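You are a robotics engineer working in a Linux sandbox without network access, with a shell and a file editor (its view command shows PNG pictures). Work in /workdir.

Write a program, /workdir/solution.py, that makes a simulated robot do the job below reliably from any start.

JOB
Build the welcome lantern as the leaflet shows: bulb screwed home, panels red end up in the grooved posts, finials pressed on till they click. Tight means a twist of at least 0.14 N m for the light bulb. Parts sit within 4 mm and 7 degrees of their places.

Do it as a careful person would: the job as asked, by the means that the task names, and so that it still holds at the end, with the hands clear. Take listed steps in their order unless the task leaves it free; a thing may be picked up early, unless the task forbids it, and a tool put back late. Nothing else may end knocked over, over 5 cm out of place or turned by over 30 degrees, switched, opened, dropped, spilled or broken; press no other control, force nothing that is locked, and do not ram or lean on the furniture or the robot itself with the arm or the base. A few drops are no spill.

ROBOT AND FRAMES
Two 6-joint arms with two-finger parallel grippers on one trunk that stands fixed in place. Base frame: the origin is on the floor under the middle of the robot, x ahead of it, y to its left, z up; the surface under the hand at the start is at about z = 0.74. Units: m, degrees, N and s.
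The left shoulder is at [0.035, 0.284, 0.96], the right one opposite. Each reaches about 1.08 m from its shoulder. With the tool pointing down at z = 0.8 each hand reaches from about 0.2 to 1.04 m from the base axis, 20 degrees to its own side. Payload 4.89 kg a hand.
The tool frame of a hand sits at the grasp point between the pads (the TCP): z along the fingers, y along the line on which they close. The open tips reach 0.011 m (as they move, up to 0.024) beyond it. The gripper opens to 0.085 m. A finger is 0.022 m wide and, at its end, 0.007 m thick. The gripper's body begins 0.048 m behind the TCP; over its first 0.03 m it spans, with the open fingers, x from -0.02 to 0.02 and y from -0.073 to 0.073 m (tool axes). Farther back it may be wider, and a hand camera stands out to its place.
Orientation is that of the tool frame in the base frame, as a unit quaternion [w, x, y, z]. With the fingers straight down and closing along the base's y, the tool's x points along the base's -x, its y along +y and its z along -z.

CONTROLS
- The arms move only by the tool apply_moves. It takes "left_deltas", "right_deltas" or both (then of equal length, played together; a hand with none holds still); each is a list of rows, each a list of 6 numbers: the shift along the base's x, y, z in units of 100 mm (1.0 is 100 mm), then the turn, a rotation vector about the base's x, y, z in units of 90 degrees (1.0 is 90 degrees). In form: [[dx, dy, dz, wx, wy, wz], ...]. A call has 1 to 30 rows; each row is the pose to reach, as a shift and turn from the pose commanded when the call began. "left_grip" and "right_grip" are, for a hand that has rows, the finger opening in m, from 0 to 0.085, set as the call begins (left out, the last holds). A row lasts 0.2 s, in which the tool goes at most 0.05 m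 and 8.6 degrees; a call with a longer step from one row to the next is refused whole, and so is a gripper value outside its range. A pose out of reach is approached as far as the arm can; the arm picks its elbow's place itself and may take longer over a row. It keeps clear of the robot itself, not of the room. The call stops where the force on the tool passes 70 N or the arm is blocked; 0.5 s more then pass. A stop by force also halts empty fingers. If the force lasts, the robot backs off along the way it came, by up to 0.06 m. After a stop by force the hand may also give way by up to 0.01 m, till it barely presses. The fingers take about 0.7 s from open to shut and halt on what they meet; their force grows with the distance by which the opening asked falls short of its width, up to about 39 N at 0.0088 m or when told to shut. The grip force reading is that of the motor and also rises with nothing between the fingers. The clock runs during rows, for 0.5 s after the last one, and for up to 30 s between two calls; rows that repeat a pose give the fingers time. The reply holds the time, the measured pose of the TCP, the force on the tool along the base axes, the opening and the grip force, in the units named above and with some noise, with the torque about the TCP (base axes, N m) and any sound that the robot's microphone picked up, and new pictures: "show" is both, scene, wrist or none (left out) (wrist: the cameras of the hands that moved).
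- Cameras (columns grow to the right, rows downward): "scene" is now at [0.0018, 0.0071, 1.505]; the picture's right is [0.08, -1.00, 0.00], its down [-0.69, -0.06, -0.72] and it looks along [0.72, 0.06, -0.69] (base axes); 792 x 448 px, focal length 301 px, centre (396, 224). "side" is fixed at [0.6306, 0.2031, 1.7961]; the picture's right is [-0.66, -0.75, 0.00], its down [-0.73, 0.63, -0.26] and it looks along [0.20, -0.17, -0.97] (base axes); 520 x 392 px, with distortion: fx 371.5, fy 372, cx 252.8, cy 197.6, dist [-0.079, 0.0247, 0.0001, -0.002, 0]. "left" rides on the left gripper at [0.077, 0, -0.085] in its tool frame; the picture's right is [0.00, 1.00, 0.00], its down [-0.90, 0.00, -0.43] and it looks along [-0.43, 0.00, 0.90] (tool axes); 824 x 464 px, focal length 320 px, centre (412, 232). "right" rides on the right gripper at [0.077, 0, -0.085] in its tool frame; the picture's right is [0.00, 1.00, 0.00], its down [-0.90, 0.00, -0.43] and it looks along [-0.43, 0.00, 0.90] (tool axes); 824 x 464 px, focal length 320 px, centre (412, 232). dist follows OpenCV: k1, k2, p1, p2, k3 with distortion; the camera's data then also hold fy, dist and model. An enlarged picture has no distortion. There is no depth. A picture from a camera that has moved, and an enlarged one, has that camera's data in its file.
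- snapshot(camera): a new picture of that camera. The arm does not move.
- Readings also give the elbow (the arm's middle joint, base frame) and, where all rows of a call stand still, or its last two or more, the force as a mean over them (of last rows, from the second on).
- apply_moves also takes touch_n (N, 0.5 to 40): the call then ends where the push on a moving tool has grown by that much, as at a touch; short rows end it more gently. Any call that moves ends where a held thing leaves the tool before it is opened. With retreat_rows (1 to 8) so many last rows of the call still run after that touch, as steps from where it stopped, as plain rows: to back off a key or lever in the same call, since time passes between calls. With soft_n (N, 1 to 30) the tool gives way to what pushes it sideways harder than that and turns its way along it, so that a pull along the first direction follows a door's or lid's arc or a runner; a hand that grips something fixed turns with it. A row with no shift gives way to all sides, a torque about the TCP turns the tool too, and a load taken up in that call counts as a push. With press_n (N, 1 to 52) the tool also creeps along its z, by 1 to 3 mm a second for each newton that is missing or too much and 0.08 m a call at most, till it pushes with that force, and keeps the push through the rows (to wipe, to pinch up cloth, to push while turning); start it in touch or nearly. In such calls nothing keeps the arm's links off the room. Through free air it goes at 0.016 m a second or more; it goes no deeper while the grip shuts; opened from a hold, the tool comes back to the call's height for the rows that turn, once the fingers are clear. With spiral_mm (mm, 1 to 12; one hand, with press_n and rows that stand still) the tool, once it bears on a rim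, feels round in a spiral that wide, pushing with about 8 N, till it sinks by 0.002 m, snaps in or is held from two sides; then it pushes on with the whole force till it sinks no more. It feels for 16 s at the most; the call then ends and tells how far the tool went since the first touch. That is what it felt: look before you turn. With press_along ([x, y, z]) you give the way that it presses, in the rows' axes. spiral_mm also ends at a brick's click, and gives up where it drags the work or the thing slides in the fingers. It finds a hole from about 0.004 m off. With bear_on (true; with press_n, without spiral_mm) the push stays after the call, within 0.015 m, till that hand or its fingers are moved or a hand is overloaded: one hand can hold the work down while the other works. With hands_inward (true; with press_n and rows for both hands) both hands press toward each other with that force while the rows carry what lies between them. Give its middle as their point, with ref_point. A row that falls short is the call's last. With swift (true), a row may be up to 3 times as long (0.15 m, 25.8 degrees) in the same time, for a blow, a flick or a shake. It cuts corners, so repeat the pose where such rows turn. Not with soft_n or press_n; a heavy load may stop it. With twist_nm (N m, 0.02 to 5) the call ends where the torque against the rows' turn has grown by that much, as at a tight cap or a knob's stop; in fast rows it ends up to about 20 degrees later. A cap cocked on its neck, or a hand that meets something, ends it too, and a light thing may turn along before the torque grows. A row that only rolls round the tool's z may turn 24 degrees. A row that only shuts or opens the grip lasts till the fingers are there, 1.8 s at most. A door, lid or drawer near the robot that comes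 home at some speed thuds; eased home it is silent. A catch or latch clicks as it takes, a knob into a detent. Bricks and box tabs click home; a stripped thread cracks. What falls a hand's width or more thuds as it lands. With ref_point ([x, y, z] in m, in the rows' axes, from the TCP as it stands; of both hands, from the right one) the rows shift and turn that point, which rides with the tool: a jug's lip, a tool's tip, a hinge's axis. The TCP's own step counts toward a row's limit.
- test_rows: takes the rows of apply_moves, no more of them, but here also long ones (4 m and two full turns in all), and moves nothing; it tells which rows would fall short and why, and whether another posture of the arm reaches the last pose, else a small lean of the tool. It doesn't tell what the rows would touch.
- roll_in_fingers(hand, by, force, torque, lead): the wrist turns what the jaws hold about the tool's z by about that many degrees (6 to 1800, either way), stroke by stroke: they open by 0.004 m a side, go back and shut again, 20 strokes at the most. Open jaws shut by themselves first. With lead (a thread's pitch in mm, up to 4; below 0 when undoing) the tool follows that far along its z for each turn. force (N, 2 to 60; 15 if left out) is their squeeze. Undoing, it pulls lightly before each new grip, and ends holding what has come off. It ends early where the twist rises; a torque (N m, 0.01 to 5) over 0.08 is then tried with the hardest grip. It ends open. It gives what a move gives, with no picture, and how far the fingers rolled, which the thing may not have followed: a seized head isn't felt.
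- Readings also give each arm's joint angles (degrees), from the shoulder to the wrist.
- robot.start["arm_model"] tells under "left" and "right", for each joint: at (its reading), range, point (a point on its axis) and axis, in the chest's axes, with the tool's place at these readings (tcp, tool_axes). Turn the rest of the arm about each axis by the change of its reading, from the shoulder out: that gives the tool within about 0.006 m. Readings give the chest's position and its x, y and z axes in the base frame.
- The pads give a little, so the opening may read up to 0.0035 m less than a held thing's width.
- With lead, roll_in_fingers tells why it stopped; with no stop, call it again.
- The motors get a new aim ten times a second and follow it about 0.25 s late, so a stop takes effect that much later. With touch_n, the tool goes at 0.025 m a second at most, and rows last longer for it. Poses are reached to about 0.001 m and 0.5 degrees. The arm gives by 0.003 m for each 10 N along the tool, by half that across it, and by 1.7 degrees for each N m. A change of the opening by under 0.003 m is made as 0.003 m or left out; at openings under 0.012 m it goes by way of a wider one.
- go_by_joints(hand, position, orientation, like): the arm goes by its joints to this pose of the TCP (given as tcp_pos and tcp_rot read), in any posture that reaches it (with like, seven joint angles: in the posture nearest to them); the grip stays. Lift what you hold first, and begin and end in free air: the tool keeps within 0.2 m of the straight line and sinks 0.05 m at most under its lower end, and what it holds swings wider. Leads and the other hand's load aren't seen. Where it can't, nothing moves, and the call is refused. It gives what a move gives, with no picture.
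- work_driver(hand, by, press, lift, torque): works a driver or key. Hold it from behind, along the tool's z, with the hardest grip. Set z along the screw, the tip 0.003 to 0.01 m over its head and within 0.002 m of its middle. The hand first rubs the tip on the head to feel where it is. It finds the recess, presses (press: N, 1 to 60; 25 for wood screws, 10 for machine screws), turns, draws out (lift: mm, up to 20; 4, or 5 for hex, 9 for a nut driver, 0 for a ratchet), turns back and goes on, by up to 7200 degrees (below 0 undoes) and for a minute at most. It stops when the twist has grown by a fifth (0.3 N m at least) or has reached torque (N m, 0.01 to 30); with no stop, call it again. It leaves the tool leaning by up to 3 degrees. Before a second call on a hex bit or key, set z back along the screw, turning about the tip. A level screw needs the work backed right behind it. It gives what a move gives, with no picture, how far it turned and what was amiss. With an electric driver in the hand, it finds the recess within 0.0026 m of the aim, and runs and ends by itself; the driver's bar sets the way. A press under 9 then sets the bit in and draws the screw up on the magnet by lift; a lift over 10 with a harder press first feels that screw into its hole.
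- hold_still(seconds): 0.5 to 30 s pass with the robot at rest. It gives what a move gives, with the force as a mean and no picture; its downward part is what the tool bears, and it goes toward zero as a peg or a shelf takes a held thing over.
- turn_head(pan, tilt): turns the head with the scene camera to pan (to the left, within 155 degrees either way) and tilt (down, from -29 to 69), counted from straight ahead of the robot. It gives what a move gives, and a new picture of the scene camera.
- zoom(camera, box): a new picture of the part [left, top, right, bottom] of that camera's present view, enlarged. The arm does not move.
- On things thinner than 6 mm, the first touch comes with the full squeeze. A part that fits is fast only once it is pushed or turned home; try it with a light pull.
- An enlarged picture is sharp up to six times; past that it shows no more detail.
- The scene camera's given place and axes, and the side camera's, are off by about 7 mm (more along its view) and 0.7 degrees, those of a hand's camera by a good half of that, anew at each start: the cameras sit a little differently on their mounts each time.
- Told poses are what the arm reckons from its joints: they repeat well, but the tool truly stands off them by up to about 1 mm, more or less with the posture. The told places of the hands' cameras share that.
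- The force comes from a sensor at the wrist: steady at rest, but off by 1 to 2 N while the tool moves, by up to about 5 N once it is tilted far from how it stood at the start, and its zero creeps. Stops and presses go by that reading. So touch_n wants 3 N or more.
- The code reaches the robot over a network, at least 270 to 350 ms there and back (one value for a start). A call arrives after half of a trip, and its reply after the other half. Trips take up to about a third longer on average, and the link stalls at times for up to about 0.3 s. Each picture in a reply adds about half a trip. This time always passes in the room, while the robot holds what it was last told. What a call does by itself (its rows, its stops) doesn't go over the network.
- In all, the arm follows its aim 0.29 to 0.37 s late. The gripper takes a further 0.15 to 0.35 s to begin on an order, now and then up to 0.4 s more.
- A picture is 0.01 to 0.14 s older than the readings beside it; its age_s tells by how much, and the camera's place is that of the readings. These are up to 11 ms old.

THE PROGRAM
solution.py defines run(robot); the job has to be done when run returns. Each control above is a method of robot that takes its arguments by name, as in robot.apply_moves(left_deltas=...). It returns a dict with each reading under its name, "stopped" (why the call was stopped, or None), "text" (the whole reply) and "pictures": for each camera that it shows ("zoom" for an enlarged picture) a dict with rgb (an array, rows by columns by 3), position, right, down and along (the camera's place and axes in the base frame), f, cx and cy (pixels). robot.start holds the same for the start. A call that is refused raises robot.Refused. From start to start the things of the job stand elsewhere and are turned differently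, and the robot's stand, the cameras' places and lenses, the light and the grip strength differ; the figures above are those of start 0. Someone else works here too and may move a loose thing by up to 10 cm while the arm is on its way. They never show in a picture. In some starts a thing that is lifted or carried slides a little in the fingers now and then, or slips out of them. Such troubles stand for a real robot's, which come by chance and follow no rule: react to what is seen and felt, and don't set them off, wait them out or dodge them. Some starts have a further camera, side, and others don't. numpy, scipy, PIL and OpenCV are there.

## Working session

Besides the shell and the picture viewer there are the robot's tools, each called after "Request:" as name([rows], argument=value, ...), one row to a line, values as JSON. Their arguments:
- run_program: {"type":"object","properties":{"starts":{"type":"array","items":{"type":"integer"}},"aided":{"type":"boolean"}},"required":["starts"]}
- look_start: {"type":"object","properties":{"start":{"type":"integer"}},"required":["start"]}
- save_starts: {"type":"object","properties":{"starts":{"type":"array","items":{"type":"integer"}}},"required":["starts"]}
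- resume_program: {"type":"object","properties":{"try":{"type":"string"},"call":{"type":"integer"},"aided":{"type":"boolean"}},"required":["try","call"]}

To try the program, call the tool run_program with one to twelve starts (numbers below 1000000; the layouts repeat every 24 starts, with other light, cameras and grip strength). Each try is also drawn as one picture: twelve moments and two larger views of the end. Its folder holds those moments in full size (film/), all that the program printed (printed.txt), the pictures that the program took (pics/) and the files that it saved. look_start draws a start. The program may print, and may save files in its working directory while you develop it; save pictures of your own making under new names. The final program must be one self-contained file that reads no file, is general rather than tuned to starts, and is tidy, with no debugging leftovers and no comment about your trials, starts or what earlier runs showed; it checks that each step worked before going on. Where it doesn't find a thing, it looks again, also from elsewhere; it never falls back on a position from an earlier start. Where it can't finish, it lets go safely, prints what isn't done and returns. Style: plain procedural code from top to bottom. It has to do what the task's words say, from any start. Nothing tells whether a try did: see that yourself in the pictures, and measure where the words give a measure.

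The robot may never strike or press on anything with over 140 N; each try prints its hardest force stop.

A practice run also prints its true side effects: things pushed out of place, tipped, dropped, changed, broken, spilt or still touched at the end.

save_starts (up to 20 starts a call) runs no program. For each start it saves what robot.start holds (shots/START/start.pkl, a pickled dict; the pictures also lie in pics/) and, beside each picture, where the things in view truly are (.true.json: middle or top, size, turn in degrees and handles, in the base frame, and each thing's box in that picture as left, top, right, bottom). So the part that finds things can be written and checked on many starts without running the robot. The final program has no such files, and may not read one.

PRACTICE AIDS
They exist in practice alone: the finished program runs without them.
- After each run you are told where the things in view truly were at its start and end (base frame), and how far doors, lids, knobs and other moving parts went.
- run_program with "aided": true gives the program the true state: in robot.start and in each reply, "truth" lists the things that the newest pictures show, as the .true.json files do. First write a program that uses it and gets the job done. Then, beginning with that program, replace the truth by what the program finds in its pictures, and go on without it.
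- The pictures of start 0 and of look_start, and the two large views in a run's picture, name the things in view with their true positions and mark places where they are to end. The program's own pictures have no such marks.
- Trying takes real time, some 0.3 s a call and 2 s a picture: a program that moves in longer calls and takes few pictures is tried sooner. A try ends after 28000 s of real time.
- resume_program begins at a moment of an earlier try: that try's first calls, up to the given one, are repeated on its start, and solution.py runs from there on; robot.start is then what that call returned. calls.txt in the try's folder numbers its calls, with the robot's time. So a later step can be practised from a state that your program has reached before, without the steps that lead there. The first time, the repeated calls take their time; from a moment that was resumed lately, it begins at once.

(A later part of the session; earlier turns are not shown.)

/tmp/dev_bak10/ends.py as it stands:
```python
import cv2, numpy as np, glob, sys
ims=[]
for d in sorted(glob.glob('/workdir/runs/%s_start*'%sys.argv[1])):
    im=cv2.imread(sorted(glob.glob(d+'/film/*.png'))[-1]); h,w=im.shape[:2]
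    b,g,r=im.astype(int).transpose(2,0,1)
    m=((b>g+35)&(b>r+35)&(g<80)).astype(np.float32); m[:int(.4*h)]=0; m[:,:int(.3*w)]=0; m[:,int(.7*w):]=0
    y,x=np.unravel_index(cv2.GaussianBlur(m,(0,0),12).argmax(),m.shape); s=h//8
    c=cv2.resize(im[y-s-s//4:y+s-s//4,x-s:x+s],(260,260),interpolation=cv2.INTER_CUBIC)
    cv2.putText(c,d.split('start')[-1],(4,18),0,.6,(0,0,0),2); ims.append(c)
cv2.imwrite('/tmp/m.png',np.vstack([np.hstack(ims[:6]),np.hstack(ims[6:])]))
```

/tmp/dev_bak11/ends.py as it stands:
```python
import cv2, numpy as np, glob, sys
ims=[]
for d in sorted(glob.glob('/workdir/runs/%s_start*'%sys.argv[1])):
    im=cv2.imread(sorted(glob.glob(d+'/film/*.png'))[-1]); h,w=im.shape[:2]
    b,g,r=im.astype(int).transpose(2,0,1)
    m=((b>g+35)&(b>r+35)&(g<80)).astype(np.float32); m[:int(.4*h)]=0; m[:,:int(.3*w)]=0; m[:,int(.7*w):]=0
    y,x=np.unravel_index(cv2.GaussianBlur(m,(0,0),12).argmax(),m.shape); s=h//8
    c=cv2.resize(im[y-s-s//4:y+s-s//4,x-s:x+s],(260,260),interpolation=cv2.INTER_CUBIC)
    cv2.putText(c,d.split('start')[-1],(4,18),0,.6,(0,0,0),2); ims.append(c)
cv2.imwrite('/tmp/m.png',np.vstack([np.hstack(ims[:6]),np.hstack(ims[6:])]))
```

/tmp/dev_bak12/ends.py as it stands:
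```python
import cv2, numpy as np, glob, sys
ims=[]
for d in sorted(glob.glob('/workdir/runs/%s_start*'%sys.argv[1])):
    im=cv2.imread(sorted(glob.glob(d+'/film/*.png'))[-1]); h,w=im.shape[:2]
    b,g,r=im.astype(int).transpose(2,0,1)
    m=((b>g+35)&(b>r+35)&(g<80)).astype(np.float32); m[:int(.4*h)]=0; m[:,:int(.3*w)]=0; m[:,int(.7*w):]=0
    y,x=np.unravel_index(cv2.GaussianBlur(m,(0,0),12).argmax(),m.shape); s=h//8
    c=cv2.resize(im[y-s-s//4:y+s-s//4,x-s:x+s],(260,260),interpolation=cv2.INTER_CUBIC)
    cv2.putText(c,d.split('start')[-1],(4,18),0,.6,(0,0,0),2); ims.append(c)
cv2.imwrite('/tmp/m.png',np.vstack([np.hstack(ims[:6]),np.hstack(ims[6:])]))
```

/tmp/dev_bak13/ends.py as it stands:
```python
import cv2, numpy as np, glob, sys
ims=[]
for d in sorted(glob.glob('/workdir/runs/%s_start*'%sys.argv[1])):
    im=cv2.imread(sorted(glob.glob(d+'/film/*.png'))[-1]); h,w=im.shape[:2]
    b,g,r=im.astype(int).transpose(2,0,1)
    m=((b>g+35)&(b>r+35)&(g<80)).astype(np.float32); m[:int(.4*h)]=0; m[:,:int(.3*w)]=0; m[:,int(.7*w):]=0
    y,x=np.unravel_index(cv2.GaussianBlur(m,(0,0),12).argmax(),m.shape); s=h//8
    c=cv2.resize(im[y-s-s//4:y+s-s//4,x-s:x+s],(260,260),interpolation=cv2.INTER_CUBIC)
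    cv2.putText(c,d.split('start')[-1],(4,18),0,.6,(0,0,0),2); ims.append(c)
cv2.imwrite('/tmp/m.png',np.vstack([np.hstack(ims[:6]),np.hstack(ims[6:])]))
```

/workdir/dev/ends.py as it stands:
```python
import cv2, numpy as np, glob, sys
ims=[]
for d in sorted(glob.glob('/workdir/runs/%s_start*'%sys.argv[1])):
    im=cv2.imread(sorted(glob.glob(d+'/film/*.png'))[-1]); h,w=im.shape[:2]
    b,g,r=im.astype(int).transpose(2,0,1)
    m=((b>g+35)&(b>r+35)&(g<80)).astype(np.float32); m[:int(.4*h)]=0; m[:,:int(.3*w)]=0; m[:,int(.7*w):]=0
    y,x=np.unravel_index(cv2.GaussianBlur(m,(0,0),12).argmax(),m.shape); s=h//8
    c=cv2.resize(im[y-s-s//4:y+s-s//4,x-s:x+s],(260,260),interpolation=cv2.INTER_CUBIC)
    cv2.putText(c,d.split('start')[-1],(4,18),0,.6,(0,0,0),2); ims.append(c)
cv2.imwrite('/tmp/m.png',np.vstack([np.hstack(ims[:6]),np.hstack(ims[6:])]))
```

Request:
run_program(starts=[276,277,278,279,280,281,282,283,284,285,286,287])

```text
start 276: the program ran to its end; ended at 1573 s after 607 calls; force stops 0; side effects: none; picture: runs/072_start276/film.png
truly, at the start (base frame, m): lantern base middle [0.789, -0.055, 0.768], turned -79.0 degrees; brass ring middle [0.983, -0.051, 0.747], turned -8.0 degrees; grooved post middle [0.891, 0.315, 0.828], turned -97.0 degrees; silk panel middle [0.872, -0.219, 0.809], turned 13.0 degrees; grooved post middle [0.885, 0.265, 0.828], turned -7.0 degrees; silk panel middle [0.883, -0.268, 0.809], turned 13.0 degrees; grooved post middle [0.879, 0.216, 0.828], turned -97.0 degrees; silk panel middle [0.894, -0.317, 0.809], turned 13.0 degrees; grooved post middle [0.873, 0.166, 0.828], turned 83.0 degrees; silk panel middle [0.904, -0.36, 0.809], turned 13.0 degrees; top frame middle [0.69, 0.288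, 0.758], turned -107.0 degrees; light bulb middle [0.982, 0.207, 0.756], turned -107.0 degrees; brass finial middle [0.784, 0.065, 0.749], turned -80.0 degrees; brass finial middle [0.69, -0.234, 0.749], turned 166.0 degrees; brass finial middle [0.736, -0.269, 0.749], turned -105.0 degrees; brass finial middle [0.644, -0.226, 0.749], turned 76.0 degrees
truly, at the end (base frame, m): lantern base middle [0.709, 0.0, 0.768], turned -81.0 degrees; brass ring middle [0.709, 0.0, 0.777], turned -22.0 degrees; grooved post middle [0.664, -0.063, 0.836], turned 8.0 degrees; silk panel middle [0.719, -0.054, 0.834], turned 9.0 degrees; grooved post middle [0.773, -0.045, 0.836], turned 99.0 degrees; silk panel middle [0.701, 0.054, 0.834], turned 9.0 degrees; grooved post middle [0.755, 0.063, 0.836], turned -171.0 degrees; silk panel middle [0.656, -0.009, 0.834], turned 99.0 degrees; grooved post middle [0.647, 0.045, 0.836], turned -81.0 degrees; silk panel middle [0.763, 0.009, 0.834], turned 99.0 degrees; top frame middle [0.709, 0.0, 0.904], turned -80.0 degrees; light bulb middle [0.709, 0.0, 0.815], turned 134.0 degrees; brass finial middle [0.647, 0.045, 0.921], turned -5.0 degrees; brass finial middle [0.755, 0.063, 0.921], turned -154.0 degrees; brass finial middle [0.773, -0.045, 0.921], turned -147.0 degrees; brass finial middle [0.664, -0.063, 0.921], turned -126.0 degrees
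The lantern is built.

start 277: the program ran to its end; ended at 1662 s after 645 calls; force stops 0; side effects: none; picture: runs/072_start277/film.png
truly, at the start (base frame, m): lantern base middle [0.881, 0.085, 0.768], turned -10.0 degrees; brass ring middle [0.689, -0.043, 0.747], turned -151.0 degrees; grooved post middle [0.952, 0.499, 0.828], turned -98.0 degrees; silk panel middle [0.911, -0.126, 0.809], turned 8.0 degrees; grooved post middle [0.945, 0.449, 0.828], turned -8.0 degrees; silk panel middle [0.918, -0.175, 0.809], turned 8.0 degrees; grooved post middle [0.938, 0.4, 0.828], turned -98.0 degrees; silk panel middle [0.926, -0.225, 0.809], turned 8.0 degrees; grooved post middle [0.931, 0.35, 0.828], turned 82.0 degrees; silk panel middle [0.932, -0.269, 0.809], turned 8.0 degrees; top frame middle [0.703, 0.332, 0.758], turned -78.0 degrees; light bulb middle [0.976, 0.26, 0.756], turned 60.0 degrees; brass finial middle [0.672, 0.142, 0.749], turned -116.0 degrees; brass finial middle [1.005, -0.014, 0.749], turned -122.0 degrees; brass finial middle [0.751, -0.215, 0.749], turned -10.0 degrees; brass finial middle [0.862, -0.37, 0.749], turned -99.0 degrees
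truly, at the end (base frame, m): lantern base middle [0.711, 0.0, 0.768], turned -11.0 degrees; brass ring middle [0.711, 0.0, 0.777], turned -136.0 degrees; grooved post middle [0.647, -0.043, 0.836], turned -12.0 degrees; silk panel middle [0.7, -0.054, 0.834], turned -11.0 degrees; grooved post middle [0.754, -0.065, 0.836], turned 79.0 degrees; silk panel middle [0.722, 0.054, 0.834], turned -11.0 degrees; grooved post middle [0.776, 0.043, 0.836], turned 169.0 degrees; silk panel middle [0.765, -0.011, 0.834], turned 79.0 degrees; grooved post middle [0.667, 0.064, 0.836], turned -101.0 degrees; silk panel middle [0.657, 0.01, 0.834], turned 79.0 degrees; top frame middle [0.711, 0.0, 0.904], turned -101.0 degrees; light bulb middle [0.711, 0.0, 0.815], turned -9.0 degrees; brass finial middle [0.667, 0.064, 0.921], turned 142.0 degrees; brass finial middle [0.647, -0.043, 0.921], turned 2.0 degrees; brass finial middle [0.776, 0.043, 0.921], turned -154.0 degrees; brass finial middle [0.754, -0.065, 0.921], turned -163.0 degrees
The lantern is built.

start 278: the program ran to its end; ended at 1646 s after 638 calls; force stops 0; side effects: none; picture: runs/072_start278/film.png
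truly, at the start (base frame, m): lantern base middle [0.857, 0.028, 0.768], turned 90.0 degrees; brass ring middle [0.67, -0.131, 0.747], turned 97.0 degrees; grooved post middle [0.971, 0.379, 0.828], turned -100.0 degrees; silk panel middle [0.889, -0.198, 0.809], turned 25.0 degrees; grooved post middle [0.962, 0.33, 0.828], turned -10.0 degrees; silk panel middle [0.91, -0.243, 0.809], turned 25.0 degrees; grooved post middle [0.954, 0.28, 0.828], turned -100.0 degrees; silk panel middle [0.931, -0.288, 0.809], turned 25.0 degrees; grooved post middle [0.946, 0.231, 0.828], turned 80.0 degrees; silk panel middle [0.949, -0.329, 0.809], turned 25.0 degrees; top frame middle [0.729, 0.309, 0.758], turned -89.0 degrees; light bulb middle [0.652, 0.11, 0.756], turned -165.0 degrees; brass finial middle [0.832, -0.088, 0.749], turned -107.0 degrees; brass finial middle [0.788, -0.165, 0.749], turned 47.0 degrees; brass finial middle [0.736, -0.175, 0.752], turned -109.0 degrees; brass finial middle [0.624, -0.317, 0.749], turned -103.0 degrees
truly, at the end (base frame, m): lantern base middle [0.71, 0.0, 0.768], turned 95.0 degrees; brass ring middle [0.71, -0.001, 0.777], turned 160.0 degrees; grooved post middle [0.66, -0.06, 0.836], turned 5.0 degrees; silk panel middle [0.715, -0.054, 0.834], turned 6.0 degrees; grooved post middle [0.77, -0.05, 0.836], turned 94.0 degrees; silk panel middle [0.705, 0.055, 0.834], turned 6.0 degrees; grooved post middle [0.759, 0.06, 0.836], turned -175.0 degrees; silk panel middle [0.655, -0.005, 0.834], turned 96.0 degrees; grooved post middle [0.65, 0.049, 0.836], turned -85.0 degrees; silk panel middle [0.764, 0.005, 0.834], turned 96.0 degrees; top frame middle [0.711, 0.0, 0.904], turned -85.0 degrees; light bulb middle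 [0.71, 0.0, 0.815], turned -159.0 degrees; brass finial middle [0.66, -0.06, 0.921], turned 4.0 degrees; brass finial middle [0.65, 0.049, 0.921], turned -144.0 degrees; brass finial middle [0.77, -0.05, 0.921], turned -106.0 degrees; brass finial middle [0.759, 0.06, 0.921], turned -161.0 degrees
The lantern is built.

start 279: the program ran to its end; ended at 2269 s after 824 calls; force stops 0; side effects: none; picture: runs/072_start279/film.png
truly, at the start (base frame, m): lantern base middle [0.805, 0.129, 0.768], turned -172.0 degrees; brass ring middle [0.652, 0.229, 0.747], turned 24.0 degrees; grooved post middle [0.866, 0.536, 0.828], turned -72.0 degrees; silk panel middle [0.814, -0.138, 0.809], turned 0.0 degrees; grooved post middle [0.881, 0.488, 0.828], turned 18.0 degrees; silk panel middle [0.814, -0.188, 0.809], turned 0.0 degrees; grooved post middle [0.897, 0.441, 0.828], turned -72.0 degrees; silk panel middle [0.814, -0.238, 0.809], turned 0.0 degrees; grooved post middle [0.912, 0.393, 0.828], turned 108.0 degrees; silk panel middle [0.814, -0.282, 0.809], turned 0.0 degrees; top frame middle [0.714, 0.392, 0.758], turned -82.0 degrees; light bulb middle [0.979, 0.24, 0.756], turned -81.0 degrees; brass finial middle [0.686, 0.159, 0.749], turned 69.0 degrees; brass finial middle [0.961, -0.033, 0.749], turned -116.0 degrees; brass finial middle [0.839, -0.052, 0.749], turned -91.0 degrees; brass finial middle [1.015, -0.138, 0.749], turned -79.0 degrees
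truly, at the end (base frame, m): lantern base middle [0.701, 0.0, 0.768], turned -173.0 degrees; brass ring middle [0.7, 0.0, 0.777], turned -9.0 degrees; grooved post middle [0.653, -0.062, 0.836], turned 7.0 degrees; silk panel middle [0.708, -0.055, 0.834], turned 7.0 degrees; grooved post middle [0.748, 0.061, 0.836], turned -173.0 degrees; silk panel middle [0.694, 0.055, 0.834], turned 7.0 degrees; grooved post middle [0.762, -0.048, 0.836], turned 97.0 degrees; silk panel middle [0.755, 0.007, 0.834], turned 97.0 degrees; grooved post middle [0.639, 0.047, 0.836], turned -83.0 degrees; silk panel middle [0.646, -0.007, 0.834], turned 97.0 degrees; top frame middle [0.7, 0.0, 0.904], turned -83.0 degrees; light bulb middle [0.701, 0.0, 0.815], turned -139.0 degrees; brass finial middle [0.748, 0.061, 0.921], turned 35.0 degrees; brass finial middle [0.653, -0.062, 0.921], turned -157.0 degrees; brass finial middle [0.639, 0.048, 0.921], turned 142.0 degrees; brass finial middle [0.762, -0.048, 0.921], turned -116.0 degrees
post 2: the post slipped out of the fingers
post 2: the post is not where it was seen
post 3: the post slipped out of the fingers
The lantern is built.

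start 280: the program ran to its end; ended at 1698 s after 670 calls; force stops 0; side effects: none; picture: runs/072_start280/film.png
truly, at the start (base frame, m): lantern base middle [0.782, 0.05, 0.768], turned -115.0 degrees; brass ring middle [0.697, -0.107, 0.747], turned 103.0 degrees; grooved post middle [0.936, 0.435, 0.828], turned -84.0 degrees; silk panel middle [0.926, -0.154, 0.809], turned -25.0 degrees; grooved post middle [0.941, 0.385, 0.828], turned 6.0 degrees; silk panel middle [0.905, -0.2, 0.809], turned -25.0 degrees; grooved post middle [0.947, 0.335, 0.828], turned -84.0 degrees; silk panel middle [0.885, -0.245, 0.809], turned -25.0 degrees; grooved post middle [0.952, 0.286, 0.828], turned 96.0 degrees; silk panel middle [0.866, -0.286, 0.809], turned -25.0 degrees; top frame middle [0.799, 0.282, 0.758], turned -94.0 degrees; light bulb middle [0.947, 0.031, 0.756], turned 113.0 degrees; brass finial middle [0.599, 0.102, 0.749], turned -146.0 degrees; brass finial middle [0.631, -0.014, 0.749], turned -2.0 degrees; brass finial middle [0.621, -0.247, 0.752], turned -107.0 degrees; brass finial middle [0.685, -0.219, 0.749], turned 9.0 degrees
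truly, at the end (base frame, m): lantern base middle [0.709, 0.0, 0.768], turned -117.0 degrees; brass ring middle [0.709, -0.001, 0.777], turned 109.0 degrees; grooved post middle [0.635, -0.024, 0.836], turned -28.0 degrees; silk panel middle [0.661, 0.025, 0.834], turned 62.0 degrees; grooved post middle [0.685, 0.073, 0.836], turned -117.0 degrees; silk panel middle [0.684, -0.05, 0.834], turned -27.0 degrees; grooved post middle [0.783, 0.023, 0.836], turned 153.0 degrees; silk panel middle [0.758, -0.026, 0.834], turned 63.0 degrees; grooved post middle [0.733, -0.075, 0.836], turned 62.0 degrees; silk panel middle [0.735, 0.047, 0.834], turned -27.0 degrees; top frame middle [0.709, -0.001, 0.904], turned -118.0 degrees; light bulb middle [0.709, 0.0, 0.815], turned 8.0 degrees; brass finial middle [0.635, -0.024, 0.921], turned -150.0 degrees; brass finial middle [0.685, 0.073, 0.921], turned 179.0 degrees; brass finial middle [0.783, 0.023, 0.921], turned -84.0 degrees; brass finial middle [0.733, -0.075, 0.921], turned 152.0 degrees
The lantern is built.

start 281: the program ran to its end; ended at 1689 s after 635 calls; force stops 0; side effects: none; picture: runs/072_start281/film.png
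truly, at the start (base frame, m): lantern base middle [0.822, 0.045, 0.768], turned 86.0 degrees; brass ring middle [0.654, -0.076, 0.747], turned -93.0 degrees; grooved post middle [0.874, 0.377, 0.828], turned -85.0 degrees; silk panel middle [0.926, -0.155, 0.809], turned -4.0 degrees; grooved post middle [0.878, 0.327, 0.828], turned 5.0 degrees; silk panel middle [0.923, -0.205, 0.809], turned -4.0 degrees; grooved post middle [0.882, 0.277, 0.828], turned -85.0 degrees; silk panel middle [0.919, -0.255, 0.809], turned -4.0 degrees; grooved post middle [0.886, 0.227, 0.828], turned 95.0 degrees; silk panel middle [0.917, -0.3, 0.809], turned -4.0 degrees; top frame middle [0.689, 0.281, 0.758], turned -111.0 degrees; light bulb middle [0.985, 0.118, 0.756], turned -86.0 degrees; brass finial middle [0.699, -0.012, 0.749], turned -43.0 degrees; brass finial middle [0.932, -0.064, 0.749], turned 33.0 degrees; brass finial middle [0.782, -0.214, 0.749], turned 13.0 degrees; brass finial middle [0.813, -0.315, 0.749], turned -154.0 degrees
truly, at the end (base frame, m): lantern base middle [0.711, 0.0, 0.768], turned 81.0 degrees; brass ring middle [0.711, 0.0, 0.777], turned -115.0 degrees; grooved post middle [0.649, -0.046, 0.836], turned -9.0 degrees; silk panel middle [0.703, -0.054, 0.834], turned -9.0 degrees; grooved post middle [0.665, 0.063, 0.836], turned -98.0 degrees; silk panel middle [0.72, 0.054, 0.834], turned -9.0 degrees; grooved post middle [0.774, 0.046, 0.836], turned 171.0 degrees; silk panel middle [0.765, -0.008, 0.834], turned 81.0 degrees; grooved post middle [0.757, -0.063, 0.836], turned 83.0 degrees; silk panel middle [0.657, 0.009, 0.834], turned 81.0 degrees; top frame middle [0.711, 0.0, 0.904], turned -99.0 degrees; light bulb middle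 [0.711, 0.0, 0.815], turned 158.0 degrees; brass finial middle [0.665, 0.063, 0.921], turned -157.0 degrees; brass finial middle [0.774, 0.046, 0.921], turned -158.0 degrees; brass finial middle [0.649, -0.046, 0.921], turned -25.0 degrees; brass finial middle [0.757, -0.063, 0.921], turned -161.0 degrees
base: the base is not where it was seen
The lantern is built.

start 282: the program ran to its end; ended at 1664 s after 637 calls; force stops 0; side effects: none; picture: runs/072_start282/film.png
truly, at the start (base frame, m): lantern base middle [0.791, 0.049, 0.768], turned -86.0 degrees; brass ring middle [0.642, 0.199, 0.747], turned -83.0 degrees; grooved post middle [0.951, 0.478, 0.828], turned -115.0 degrees; silk panel middle [0.884, -0.094, 0.809], turned 3.0 degrees; grooved post middle [0.931, 0.432, 0.828], turned -25.0 degrees; silk panel middle [0.886, -0.144, 0.809], turned 3.0 degrees; grooved post middle [0.91, 0.387, 0.828], turned -115.0 degrees; silk panel middle [0.889, -0.193, 0.809], turned 3.0 degrees; grooved post middle [0.889, 0.341, 0.828], turned 65.0 degrees; silk panel middle [0.891, -0.238, 0.809], turned 3.0 degrees; top frame middle [0.722, 0.345, 0.758], turned -87.0 degrees; light bulb middle [0.94, 0.125, 0.756], turned -117.0 degrees; brass finial middle [0.734, -0.12, 0.749], turned -65.0 degrees; brass finial middle [0.647, -0.011, 0.749], turned -68.0 degrees; brass finial middle [0.682, -0.194, 0.752], turned -104.0 degrees; brass finial middle [0.647, -0.303, 0.749], turned -80.0 degrees
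truly, at the end (base frame, m): lantern base middle [0.709, 0.0, 0.768], turned -84.0 degrees; brass ring middle [0.709, 0.0, 0.777], turned -70.0 degrees; grooved post middle [0.769, -0.049, 0.836], turned 97.0 degrees; silk panel middle [0.715, -0.055, 0.834], turned 6.0 degrees; grooved post middle [0.758, 0.06, 0.836], turned -174.0 degrees; silk panel middle [0.704, 0.055, 0.834], turned 6.0 degrees; grooved post middle [0.649, 0.049, 0.836], turned -84.0 degrees; silk panel middle [0.764, 0.006, 0.834], turned 96.0 degrees; grooved post middle [0.66, -0.06, 0.836], turned 6.0 degrees; silk panel middle [0.655, -0.006, 0.834], turned 96.0 degrees; top frame middle [0.71, 0.001, 0.904], turned -84.0 degrees; light bulb middle [0.709, 0.0, 0.815], turned -164.0 degrees; brass finial middle [0.66, -0.06, 0.921], turned -145.0 degrees; brass finial middle [0.649, 0.049, 0.921], turned -172.0 degrees; brass finial middle [0.769, -0.049, 0.921], turned -103.0 degrees; brass finial middle [0.758, 0.06, 0.921], turned -157.0 degrees
The lantern is built.

start 283: the program ran to its end; ended at 1682 s after 647 calls; force stops 0; side effects: none; picture: runs/072_start283/film.png
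truly, at the start (base frame, m): lantern base middle [0.875, 0.046, 0.768], turned -95.0 degrees; brass ring middle [0.729, 0.107, 0.747], turned 138.0 degrees; grooved post middle [0.91, 0.5, 0.828], turned -98.0 degrees; silk panel middle [0.798, -0.096, 0.809], turned 9.0 degrees; grooved post middle [0.903, 0.45, 0.828], turned -8.0 degrees; silk panel middle [0.806, -0.145, 0.809], turned 9.0 degrees; grooved post middle [0.896, 0.401, 0.828], turned -98.0 degrees; silk panel middle [0.814, -0.195, 0.809], turned 9.0 degrees; grooved post middle [0.89, 0.351, 0.828], turned 82.0 degrees; silk panel middle [0.82, -0.239, 0.809], turned 9.0 degrees; top frame middle [0.725, 0.417, 0.758], turned -64.0 degrees; light bulb middle [0.915, 0.218, 0.756], turned 119.0 degrees; brass finial middle [0.699, -0.127, 0.749], turned 15.0 degrees; brass finial middle [0.717, -0.008, 0.749], turned -24.0 degrees; brass finial middle [0.619, -0.135, 0.752], turned -65.0 degrees; brass finial middle [0.744, -0.317, 0.749], turned 131.0 degrees
truly, at the end (base frame, m): lantern base middle [0.71, 0.04, 0.768], turned -82.0 degrees; brass ring middle [0.709, 0.04, 0.777], turned -179.0 degrees; grooved post middle [0.772, -0.007, 0.836], turned 98.0 degrees; silk panel middle [0.718, -0.015, 0.834], turned 8.0 degrees; grooved post middle [0.648, 0.087, 0.836], turned -83.0 degrees; silk panel middle [0.655, 0.032, 0.834], turned 98.0 degrees; grooved post middle [0.756, 0.102, 0.836], turned -172.0 degrees; silk panel middle [0.764, 0.047, 0.834], turned 98.0 degrees; grooved post middle [0.663, -0.022, 0.836], turned 8.0 degrees; silk panel middle [0.702, 0.094, 0.834], turned 8.0 degrees; top frame middle [0.709, 0.04, 0.904], turned -82.0 degrees; light bulb middle [0.71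, 0.04, 0.815], turned -179.0 degrees; brass finial middle [0.772, -0.007, 0.921], turned -70.0 degrees; brass finial middle [0.663, -0.022, 0.921], turned -145.0 degrees; brass finial middle [0.648, 0.087, 0.921], turned -55.0 degrees; brass finial middle [0.756, 0.102, 0.921], turned -155.0 degrees
base: the base slipped out of the fingers
The lantern is built.

start 284: the program ran to its end; ended at 1706 s after 632 calls; force stops 0; side effects: none; picture: runs/072_start284/film.png
truly, at the start (base frame, m): lantern base middle [0.838, 0.049, 0.768], turned 174.0 degrees; brass ring middle [0.684, -0.268, 0.747], turned -63.0 degrees; grooved post middle [0.956, 0.449, 0.828], turned -116.0 degrees; silk panel middle [0.912, -0.128, 0.809], turned 6.0 degrees; grooved post middle [0.934, 0.404, 0.828], turned -26.0 degrees; silk panel middle [0.918, -0.177, 0.809], turned 6.0 degrees; grooved post middle [0.912, 0.359, 0.828], turned -116.0 degrees; silk panel middle [0.923, -0.227, 0.809], turned 6.0 degrees; grooved post middle [0.89, 0.314, 0.828], turned 64.0 degrees; silk panel middle [0.928, -0.271, 0.809], turned 6.0 degrees; top frame middle [0.678, 0.317, 0.758], turned -86.0 degrees; light bulb middle [0.701, 0.179, 0.756], turned 83.0 degrees; brass finial middle [0.653, 0.086, 0.749], turned 127.0 degrees; brass finial middle [0.712, -0.081, 0.749], turned 40.0 degrees; brass finial middle [0.67, -0.2, 0.749], turned -28.0 degrees; brass finial middle [0.688, -0.369, 0.749], turned 114.0 degrees
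truly, at the end (base frame, m): lantern base middle [0.71, 0.0, 0.768], turned 172.0 degrees; brass ring middle [0.71, 0.0, 0.777], turned -9.0 degrees; grooved post middle [0.757, -0.062, 0.836], turned 82.0 degrees; silk panel middle [0.703, -0.056, 0.834], turned -8.0 degrees; grooved post middle [0.772, 0.046, 0.836], turned 172.0 degrees; silk panel middle [0.718, 0.053, 0.834], turned -8.0 degrees; grooved post middle [0.664, 0.062, 0.836], turned -98.0 degrees; silk panel middle [0.764, -0.009, 0.834], turned 82.0 degrees; grooved post middle [0.648, -0.047, 0.836], turned -8.0 degrees; silk panel middle [0.655, 0.007, 0.834], turned 82.0 degrees; top frame middle [0.71, 0.0, 0.904], turned -98.0 degrees; light bulb middle [0.71, 0.0, 0.815], turned 173.0 degrees; brass finial middle [0.648, -0.047, 0.921], turned 55.0 degrees; brass finial middle [0.664, 0.062, 0.921], turned 2.0 degrees; brass finial middle [0.772, 0.046, 0.921], turned -159.0 degrees; brass finial middle [0.757, -0.062, 0.921], turned -154.0 degrees
The lantern is built.

start 285: the program ran to its end; ended at 1562 s after 610 calls; force stops 0; side effects: none; picture: runs/072_start285/film.png
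truly, at the start (base frame, m): lantern base middle [0.858, 0.078, 0.768], turned 174.0 degrees; brass ring middle [0.716, 0.032, 0.747], turned -93.0 degrees; grooved post middle [0.959, 0.408, 0.828], turned -103.0 degrees; silk panel middle [0.915, -0.144, 0.809], turned 10.0 degrees; grooved post middle [0.947, 0.359, 0.828], turned -13.0 degrees; silk panel middle [0.923, -0.194, 0.809], turned 10.0 degrees; grooved post middle [0.936, 0.31, 0.828], turned -103.0 degrees; silk panel middle [0.932, -0.243, 0.809], turned 10.0 degrees; grooved post middle [0.925, 0.262, 0.828], turned 77.0 degrees; silk panel middle [0.939, -0.287, 0.809], turned 10.0 degrees; top frame middle [0.707, 0.301, 0.758], turned -96.0 degrees; light bulb middle [0.73, 0.161, 0.756], turned 69.0 degrees; brass finial middle [0.815, -0.089, 0.749], turned 33.0 degrees; brass finial middle [0.652, 0.0, 0.749], turned 7.0 degrees; brass finial middle [0.703, -0.162, 0.749], turned 83.0 degrees; brass finial middle [0.767, -0.336, 0.749], turned -3.0 degrees
truly, at the end (base frame, m): lantern base middle [0.709, 0.001, 0.768], turned -174.0 degrees; brass ring middle [0.71, 0.001, 0.777], turned -72.0 degrees; grooved post middle [0.66, -0.058, 0.836], turned 5.0 degrees; silk panel middle [0.715, -0.053, 0.834], turned 5.0 degrees; grooved post middle [0.65, 0.051, 0.836], turned -84.0 degrees; silk panel middle [0.704, 0.057, 0.834], turned 5.0 degrees; grooved post middle [0.759, 0.061, 0.836], turned -174.0 degrees; silk panel middle [0.655, -0.004, 0.834], turned 96.0 degrees; grooved post middle [0.769, -0.048, 0.836], turned 95.0 degrees; silk panel middle [0.764, 0.007, 0.834], turned 96.0 degrees; top frame middle [0.709, 0.002, 0.904], turned -84.0 degrees; light bulb middle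 [0.709, 0.001, 0.815], turned 152.0 degrees; brass finial middle [0.66, -0.059, 0.921], turned -129.0 degrees; brass finial middle [0.65, 0.051, 0.921], turned -175.0 degrees; brass finial middle [0.769, -0.048, 0.921], turned -160.0 degrees; brass finial middle [0.759, 0.061, 0.921], turned -69.0 degrees
The lantern is built.

start 286: the program ran to its end; ended at 1884 s after 713 calls; force stops 0; side effects: none; picture: runs/072_start286/film.png
truly, at the start (base frame, m): lantern base middle [0.776, 0.069, 0.768], turned 106.0 degrees; brass ring middle [0.727, -0.107, 0.747], turned 4.0 degrees; grooved post middle [0.937, 0.417, 0.828], turned -91.0 degrees; silk panel middle [0.865, -0.193, 0.809], turned 24.0 degrees; grooved post middle [0.936, 0.367, 0.828], turned -1.0 degrees; silk panel middle [0.886, -0.239, 0.809], turned 24.0 degrees; grooved post middle [0.935, 0.317, 0.828], turned -91.0 degrees; silk panel middle [0.906, -0.285, 0.809], turned 24.0 degrees; grooved post middle [0.934, 0.267, 0.828], turned 89.0 degrees; silk panel middle [0.924, -0.325, 0.809], turned 24.0 degrees; top frame middle [0.736, 0.331, 0.758], turned -77.0 degrees; light bulb middle [0.947, 0.102, 0.756], turned -35.0 degrees; brass finial middle [0.648, -0.154, 0.749], turned 61.0 degrees; brass finial middle [0.81, -0.054, 0.749], turned -6.0 degrees; brass finial middle [0.681, -0.261, 0.752], turned -107.0 degrees; brass finial middle [0.623, -0.383, 0.749], turned -179.0 degrees
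truly, at the end (base frame, m): lantern base middle [0.71, 0.001, 0.768], turned 94.0 degrees; brass ring middle [0.711, 0.001, 0.777], turned 3.0 degrees; grooved post middle [0.66, -0.058, 0.836], turned 4.0 degrees; silk panel middle [0.715, -0.053, 0.834], turned 4.0 degrees; grooved post middle [0.652, 0.052, 0.836], turned -86.0 degrees; silk panel middle [0.706, 0.057, 0.834], turned 4.0 degrees; grooved post middle [0.761, 0.06, 0.836], turned -175.0 degrees; silk panel middle [0.655, -0.003, 0.834], turned 95.0 degrees; grooved post middle [0.77, -0.049, 0.836], turned 94.0 degrees; silk panel middle [0.766, 0.006, 0.834], turned 94.0 degrees; top frame middle [0.711, 0.002, 0.904], turned -85.0 degrees; light bulb middle [0.71, 0.001, 0.815], turned -167.0 degrees; brass finial middle [0.652, 0.052, 0.921], turned 134.0 degrees; brass finial middle [0.66, -0.058, 0.921], turned 3.0 degrees; brass finial middle [0.77, -0.049, 0.921], turned -85.0 degrees; brass finial middle [0.761, 0.06, 0.921], turned -159.0 degrees
bulb: the bulb slipped out of the fingers
The lantern is built.

start 287: the program ran to its end; ended at 1680 s after 653 calls; force stops 0; side effects: none; picture: runs/072_start287/film.png
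truly, at the start (base frame, m): lantern base middle [0.762, -0.002, 0.768], turned -49.0 degrees; brass ring middle [0.666, -0.202, 0.747], turned -12.0 degrees; grooved post middle [0.97, 0.371, 0.828], turned -104.0 degrees; silk panel middle [0.916, -0.273, 0.809], turned 4.0 degrees; grooved post middle [0.958, 0.323, 0.828], turned -14.0 degrees; silk panel middle [0.92, -0.323, 0.809], turned 4.0 degrees; grooved post middle [0.947, 0.274, 0.828], turned -104.0 degrees; silk panel middle [0.923, -0.373, 0.809], turned 4.0 degrees; grooved post middle [0.935, 0.225, 0.828], turned 76.0 degrees; silk panel middle [0.926, -0.417, 0.809], turned 4.0 degrees; top frame middle [0.677, 0.246, 0.758], turned -98.0 degrees; light bulb middle [0.987, 0.144, 0.756], turned 134.0 degrees; brass finial middle [0.872, -0.189, 0.749], turned 164.0 degrees; brass finial middle [0.738, -0.152, 0.749], turned -74.0 degrees; brass finial middle [0.638, -0.271, 0.752], turned -61.0 degrees; brass finial middle [0.708, -0.463, 0.749], turned 2.0 degrees
truly, at the end (base frame, m): lantern base middle [0.709, 0.0, 0.768], turned -53.0 degrees; brass ring middle [0.709, -0.001, 0.777], turned -2.0 degrees; grooved post middle [0.632, 0.011, 0.836], turned -54.0 degrees; silk panel middle [0.676, 0.044, 0.834], turned 37.0 degrees; grooved post middle [0.721, 0.077, 0.836], turned -143.0 degrees; silk panel middle [0.664, -0.033, 0.834], turned -54.0 degrees; grooved post middle [0.786, -0.012, 0.836], turned 126.0 degrees; silk panel middle [0.741, -0.044, 0.834], turned 37.0 degrees; grooved post middle [0.698, -0.077, 0.836], turned 37.0 degrees; silk panel middle [0.753, 0.033, 0.834], turned -54.0 degrees; top frame middle [0.709, 0.0, 0.904], turned -144.0 degrees; light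 bulb middle [0.709, 0.0, 0.815], turned 169.0 degrees; brass finial middle [0.632, 0.011, 0.921], turned 142.0 degrees; brass finial middle [0.698, -0.077, 0.921], turned -10.0 degrees; brass finial middle [0.721, 0.077, 0.921], turned -26.0 degrees; brass finial middle [0.786, -0.012, 0.921], turned -158.0 degrees
The lantern is built.
```

```bash
cd /workdir && python3 dev/ends.py 072
```

```text
(no output)
```

View /tmp/m.png

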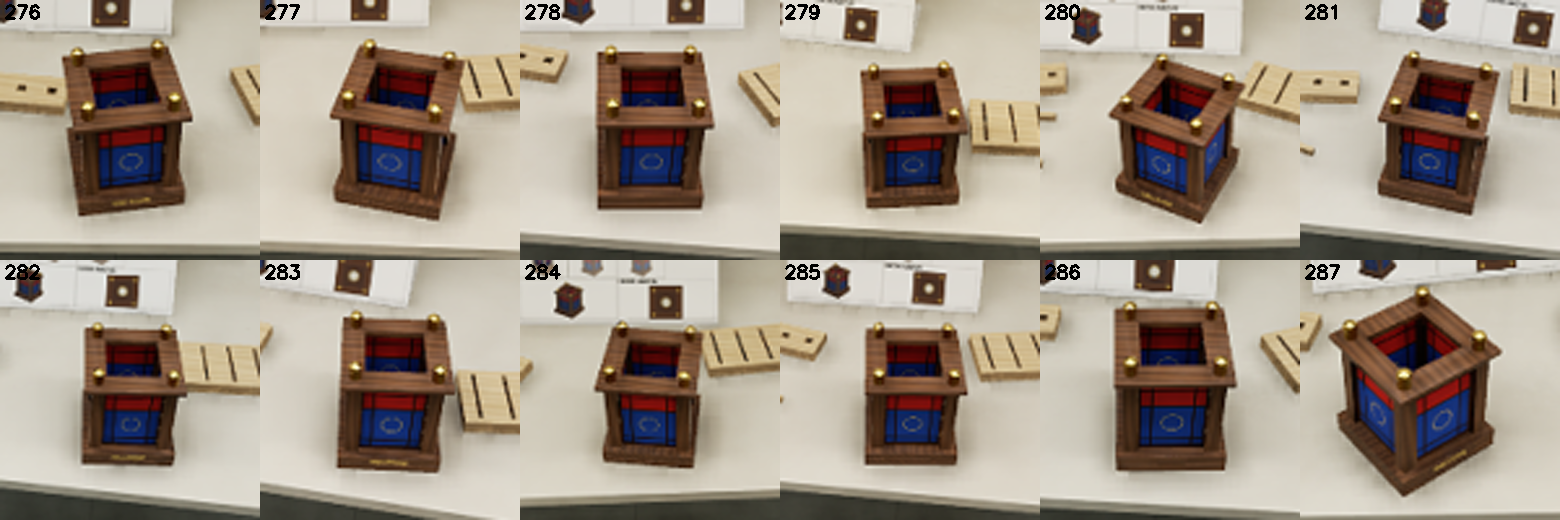

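```bash
cd /workdir && cat dev/pv.py; awk '{printf "%s:%s ", $1, substr($4,1,4)}' runs/072_start281/calls.txt | cut -c1-1300; echo; ls runs/072_start281/pics | grep png | head -60 | tr '\n' ' '
```

```text
# montage of a run's own pictures by call number: pv.py RUN first last [kind]
import glob, json, cv2, sys, numpy as np
run,a,b=sys.argv[1],int(sys.argv[2]),int(sys.argv[3])
calls=[l.split() for l in open(f'/workdir/runs/{run}/calls.txt')]
pc=[c for c in calls if c[3] in('zoom','snapshot','turn_head')]
fs=sorted(glob.glob(f'/workdir/runs/{run}/pics/*.png'),key=lambda f:int(f.split('/')[-1].split('_')[0]))
fs=[f for f in fs if not f.split('/')[-1].startswith('000')]
ims=[]
for c,f in zip(pc,fs):
    if a<=int(c[0])<=b and (len(sys.argv)<5 or c[3]==sys.argv[4]):
        j=json.load(open(f[:-4]+'.json'))
        print(c[:2],f.split('/')[-1], np.round(j.get('position'),3), np.round(j['along'],2))
        im=cv2.imread(f); h,w=im.shape[:2]; s=min(520/w,294/h); im=cv2.resize(im,None,fx=s,fy=s,interpolation=cv2.INTER_AREA); k=np.zeros((296,520,3),np.uint8); k[:im.shape[0],:im.shape[1]]=im
        cv2.putText(k,c[0]+' '+f.split('/')[-1],(5,20),0,0.6,(0,255,255),2); ims.append(k)
while len(ims)%3: ims.append(ims[0]*0)
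cv2.imwrite('/tmp/m.png',np.vstack([np.hstack(ims[i:i+3]) for i in range(0,len(ims),3)]))
1:appl 2:appl 3:snap 4:appl 5:snap 6:appl 7:snap 8:appl 9:appl 10:snap 11:appl 12:snap 13:appl 14:snap 15:appl 16:appl 17:zoom 18:appl 19:zoom 20:appl 21:zoom 22:appl 23:zoom 24:appl 25:zoom 26:appl 27:appl 28:zoom 29:appl 30:appl 31:zoom 32:appl 33:zoom 34:appl 35:zoom 36:appl 37:appl 38:zoom 39:appl 40:zoom 41:appl 42:zoom 43:appl 44:zoom 45:appl 46:zoom 47:appl 48:appl 49:appl 50:appl 51:appl 52:appl 53:appl 54:appl 55:appl 56:appl 57:appl 58:appl 59:appl 60:zoom 61:appl 62:zoom 63:appl 64:zoom 65:appl 66:appl 67:appl 68:appl 69:appl 70:appl 71:appl 72:appl 73:appl 74:appl 75:appl 76:appl 77:appl 78:appl 79:zoom 80:appl 81:appl 82:snap 83:appl 84:snap 85:appl 86:snap 87:appl 88:appl 89:snap 90:appl 91:snap 92:appl 93:snap 94:appl 95:appl 96:zoom 97:appl 98:zoom 99:appl 100:zoom 101:appl 102:appl 103:appl 104:appl 105:appl 106:appl 107:appl 108:appl 109:appl 110:appl 111:appl 112:appl 113:appl 114:zoom 115:appl 116:zoom 117:appl 118:zoom 119:appl 120:zoom 121:appl 122:appl 123:appl 124:appl 125:appl 126:appl 127:appl 128:appl 129:appl 130:appl 131:zoom 132:zoom 133:zoom 134:zoom 135:appl 136:appl 137:appl 138:appl 139:appl 140:appl 141:appl 142:appl 143:zoom 144:zoom 145:appl 146:appl 147:zoom 148:appl 149:zoom 150:appl 151:zoom 152:appl 153:appl 154:appl 155:appl 156:appl 157:

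000_left.png 000_right.png 000_scene.png 000_side.png 004_left.png 007_left.png 010_left.png 014_right.png 017_right.png 020_right.png 025_zoom.png 028_zoom.png 030_zoom.png 033_zoom.png 035_zoom.png 039_zoom.png 044_zoom.png 047_zoom.png 049_zoom.png 053_zoom.png 055_zoom.png 058_zoom.png 060_zoom.png 063_zoom.png 080_zoom.png 082_zoom.png 085_zoom.png 103_zoom.png 106_left.png 109_left.png 111_left.png 115_right.png 117_right.png 119_right.png 124_zoom.png 126_zoom.png 128_zoom.png 144_zoom.png 146_zoom.png 148_zoom.png 150_zoom.png 163_zoom.png 164_zoom.png 165_zoom.png 166_zoom.png 175_zoom.png 176_zoom.png 180_zoom.png 182_zoom.png 184_zoom.png 196_zoom.png 197_zoom.png 198_zoom.png 199_zoom.png 208_zoom.png 209_zoom.png 224_zoom.png 226_zoom.png 229_zoom.png 231_zoom.png 
```

```bash
cd /workdir && python3 dev/pv.py 072_start281 58 93
```

```text
['60', '204.2'] 080_zoom.png [ 0.698 -0.012  0.964] [ 0.21 -0.04 -0.98]
['62', '209.8'] 082_zoom.png [0.699 0.157 0.882] [ 0.   -0.9  -0.44]
['64', '216.1'] 085_zoom.png [0.654 0.032 0.907] [ 0.23 -0.21 -0.95]
['79', '257.0'] 103_zoom.png [0.821 0.044 1.034] [ 0.07  0.21 -0.98]
['82', '266.8'] 106_left.png [0.58  0.441 1.216] [ 0.43 -0.   -0.9 ]
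['84', '273.2'] 109_left.png [0.951 0.354 1.188] [-0.01 -0.28 -0.96]
['86', '279.6'] 111_left.png [0.599 0.069 1.218] [ 0.44  0.   -0.9 ]
['89', '288.9'] 115_right.png [ 0.582 -0.422  1.228] [ 0.43  0.01 -0.9 ]
['91', '295.3'] 117_right.png [ 0.936 -0.344  1.178] [-0.02  0.28 -0.96]
['93', '301.7'] 119_right.png [ 0.602 -0.118  1.211] [ 0.43 -0.   -0.9 ]
```

View /tmp/m.png

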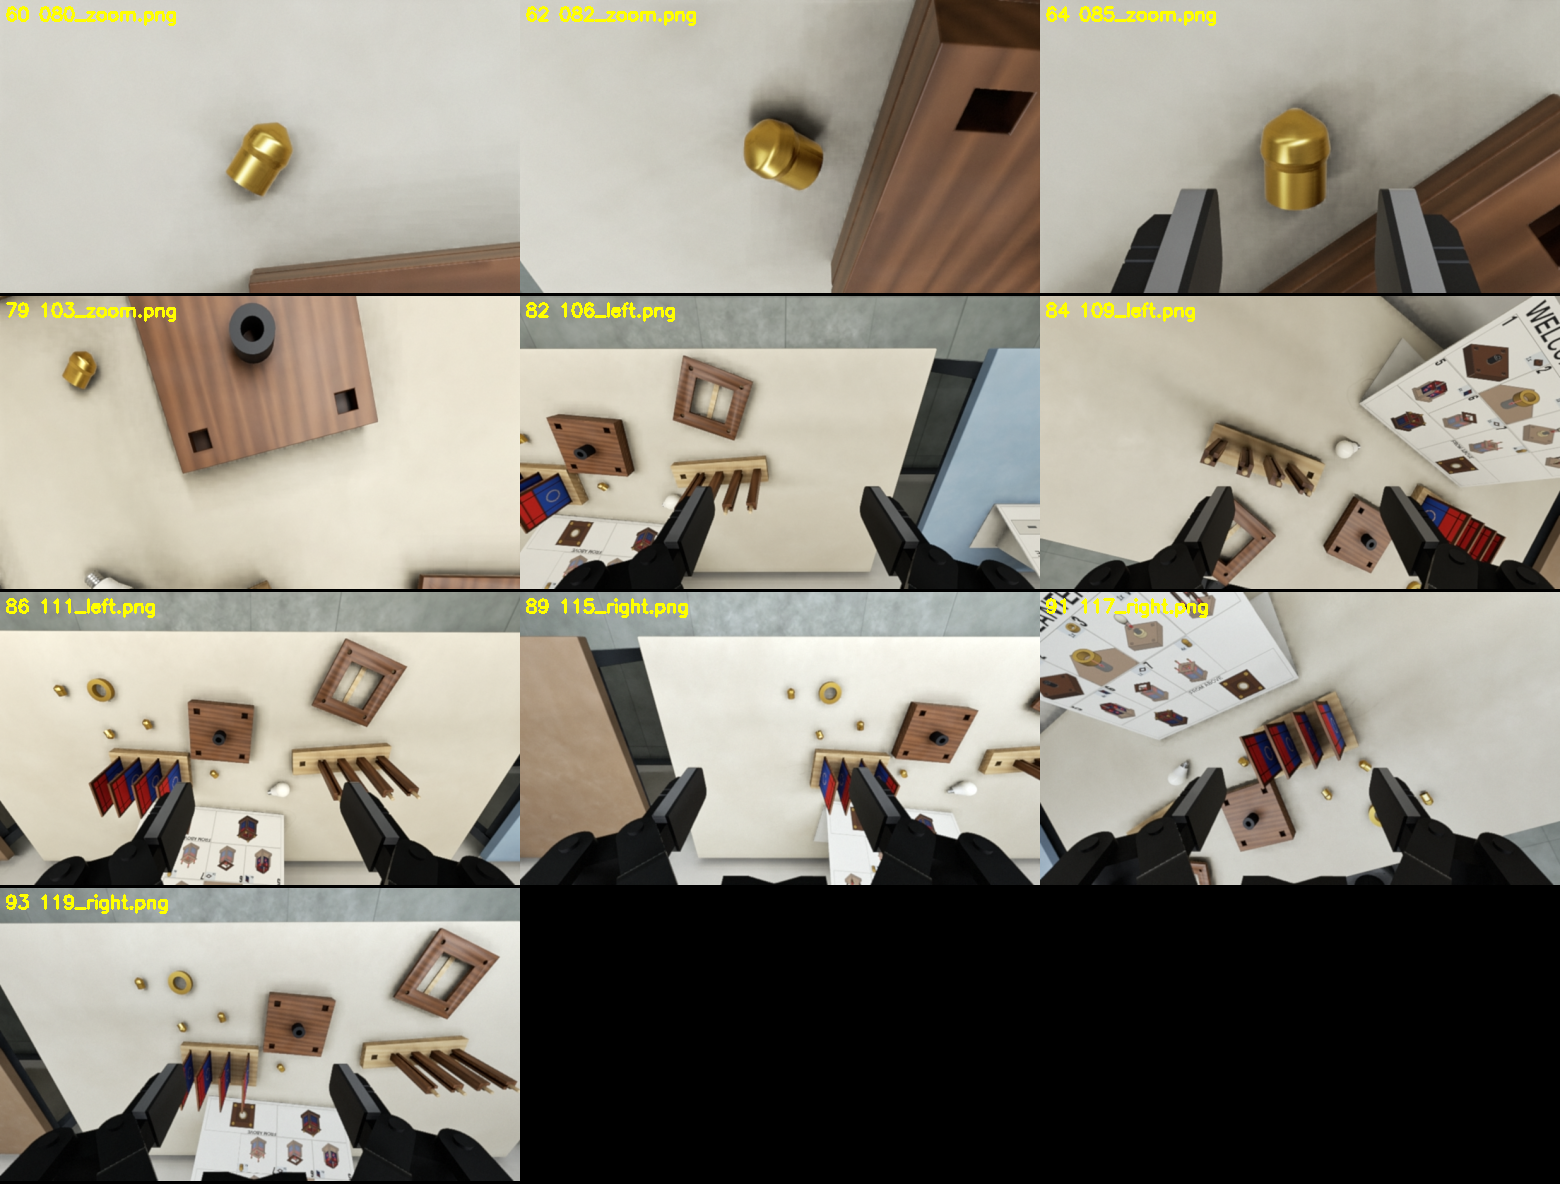

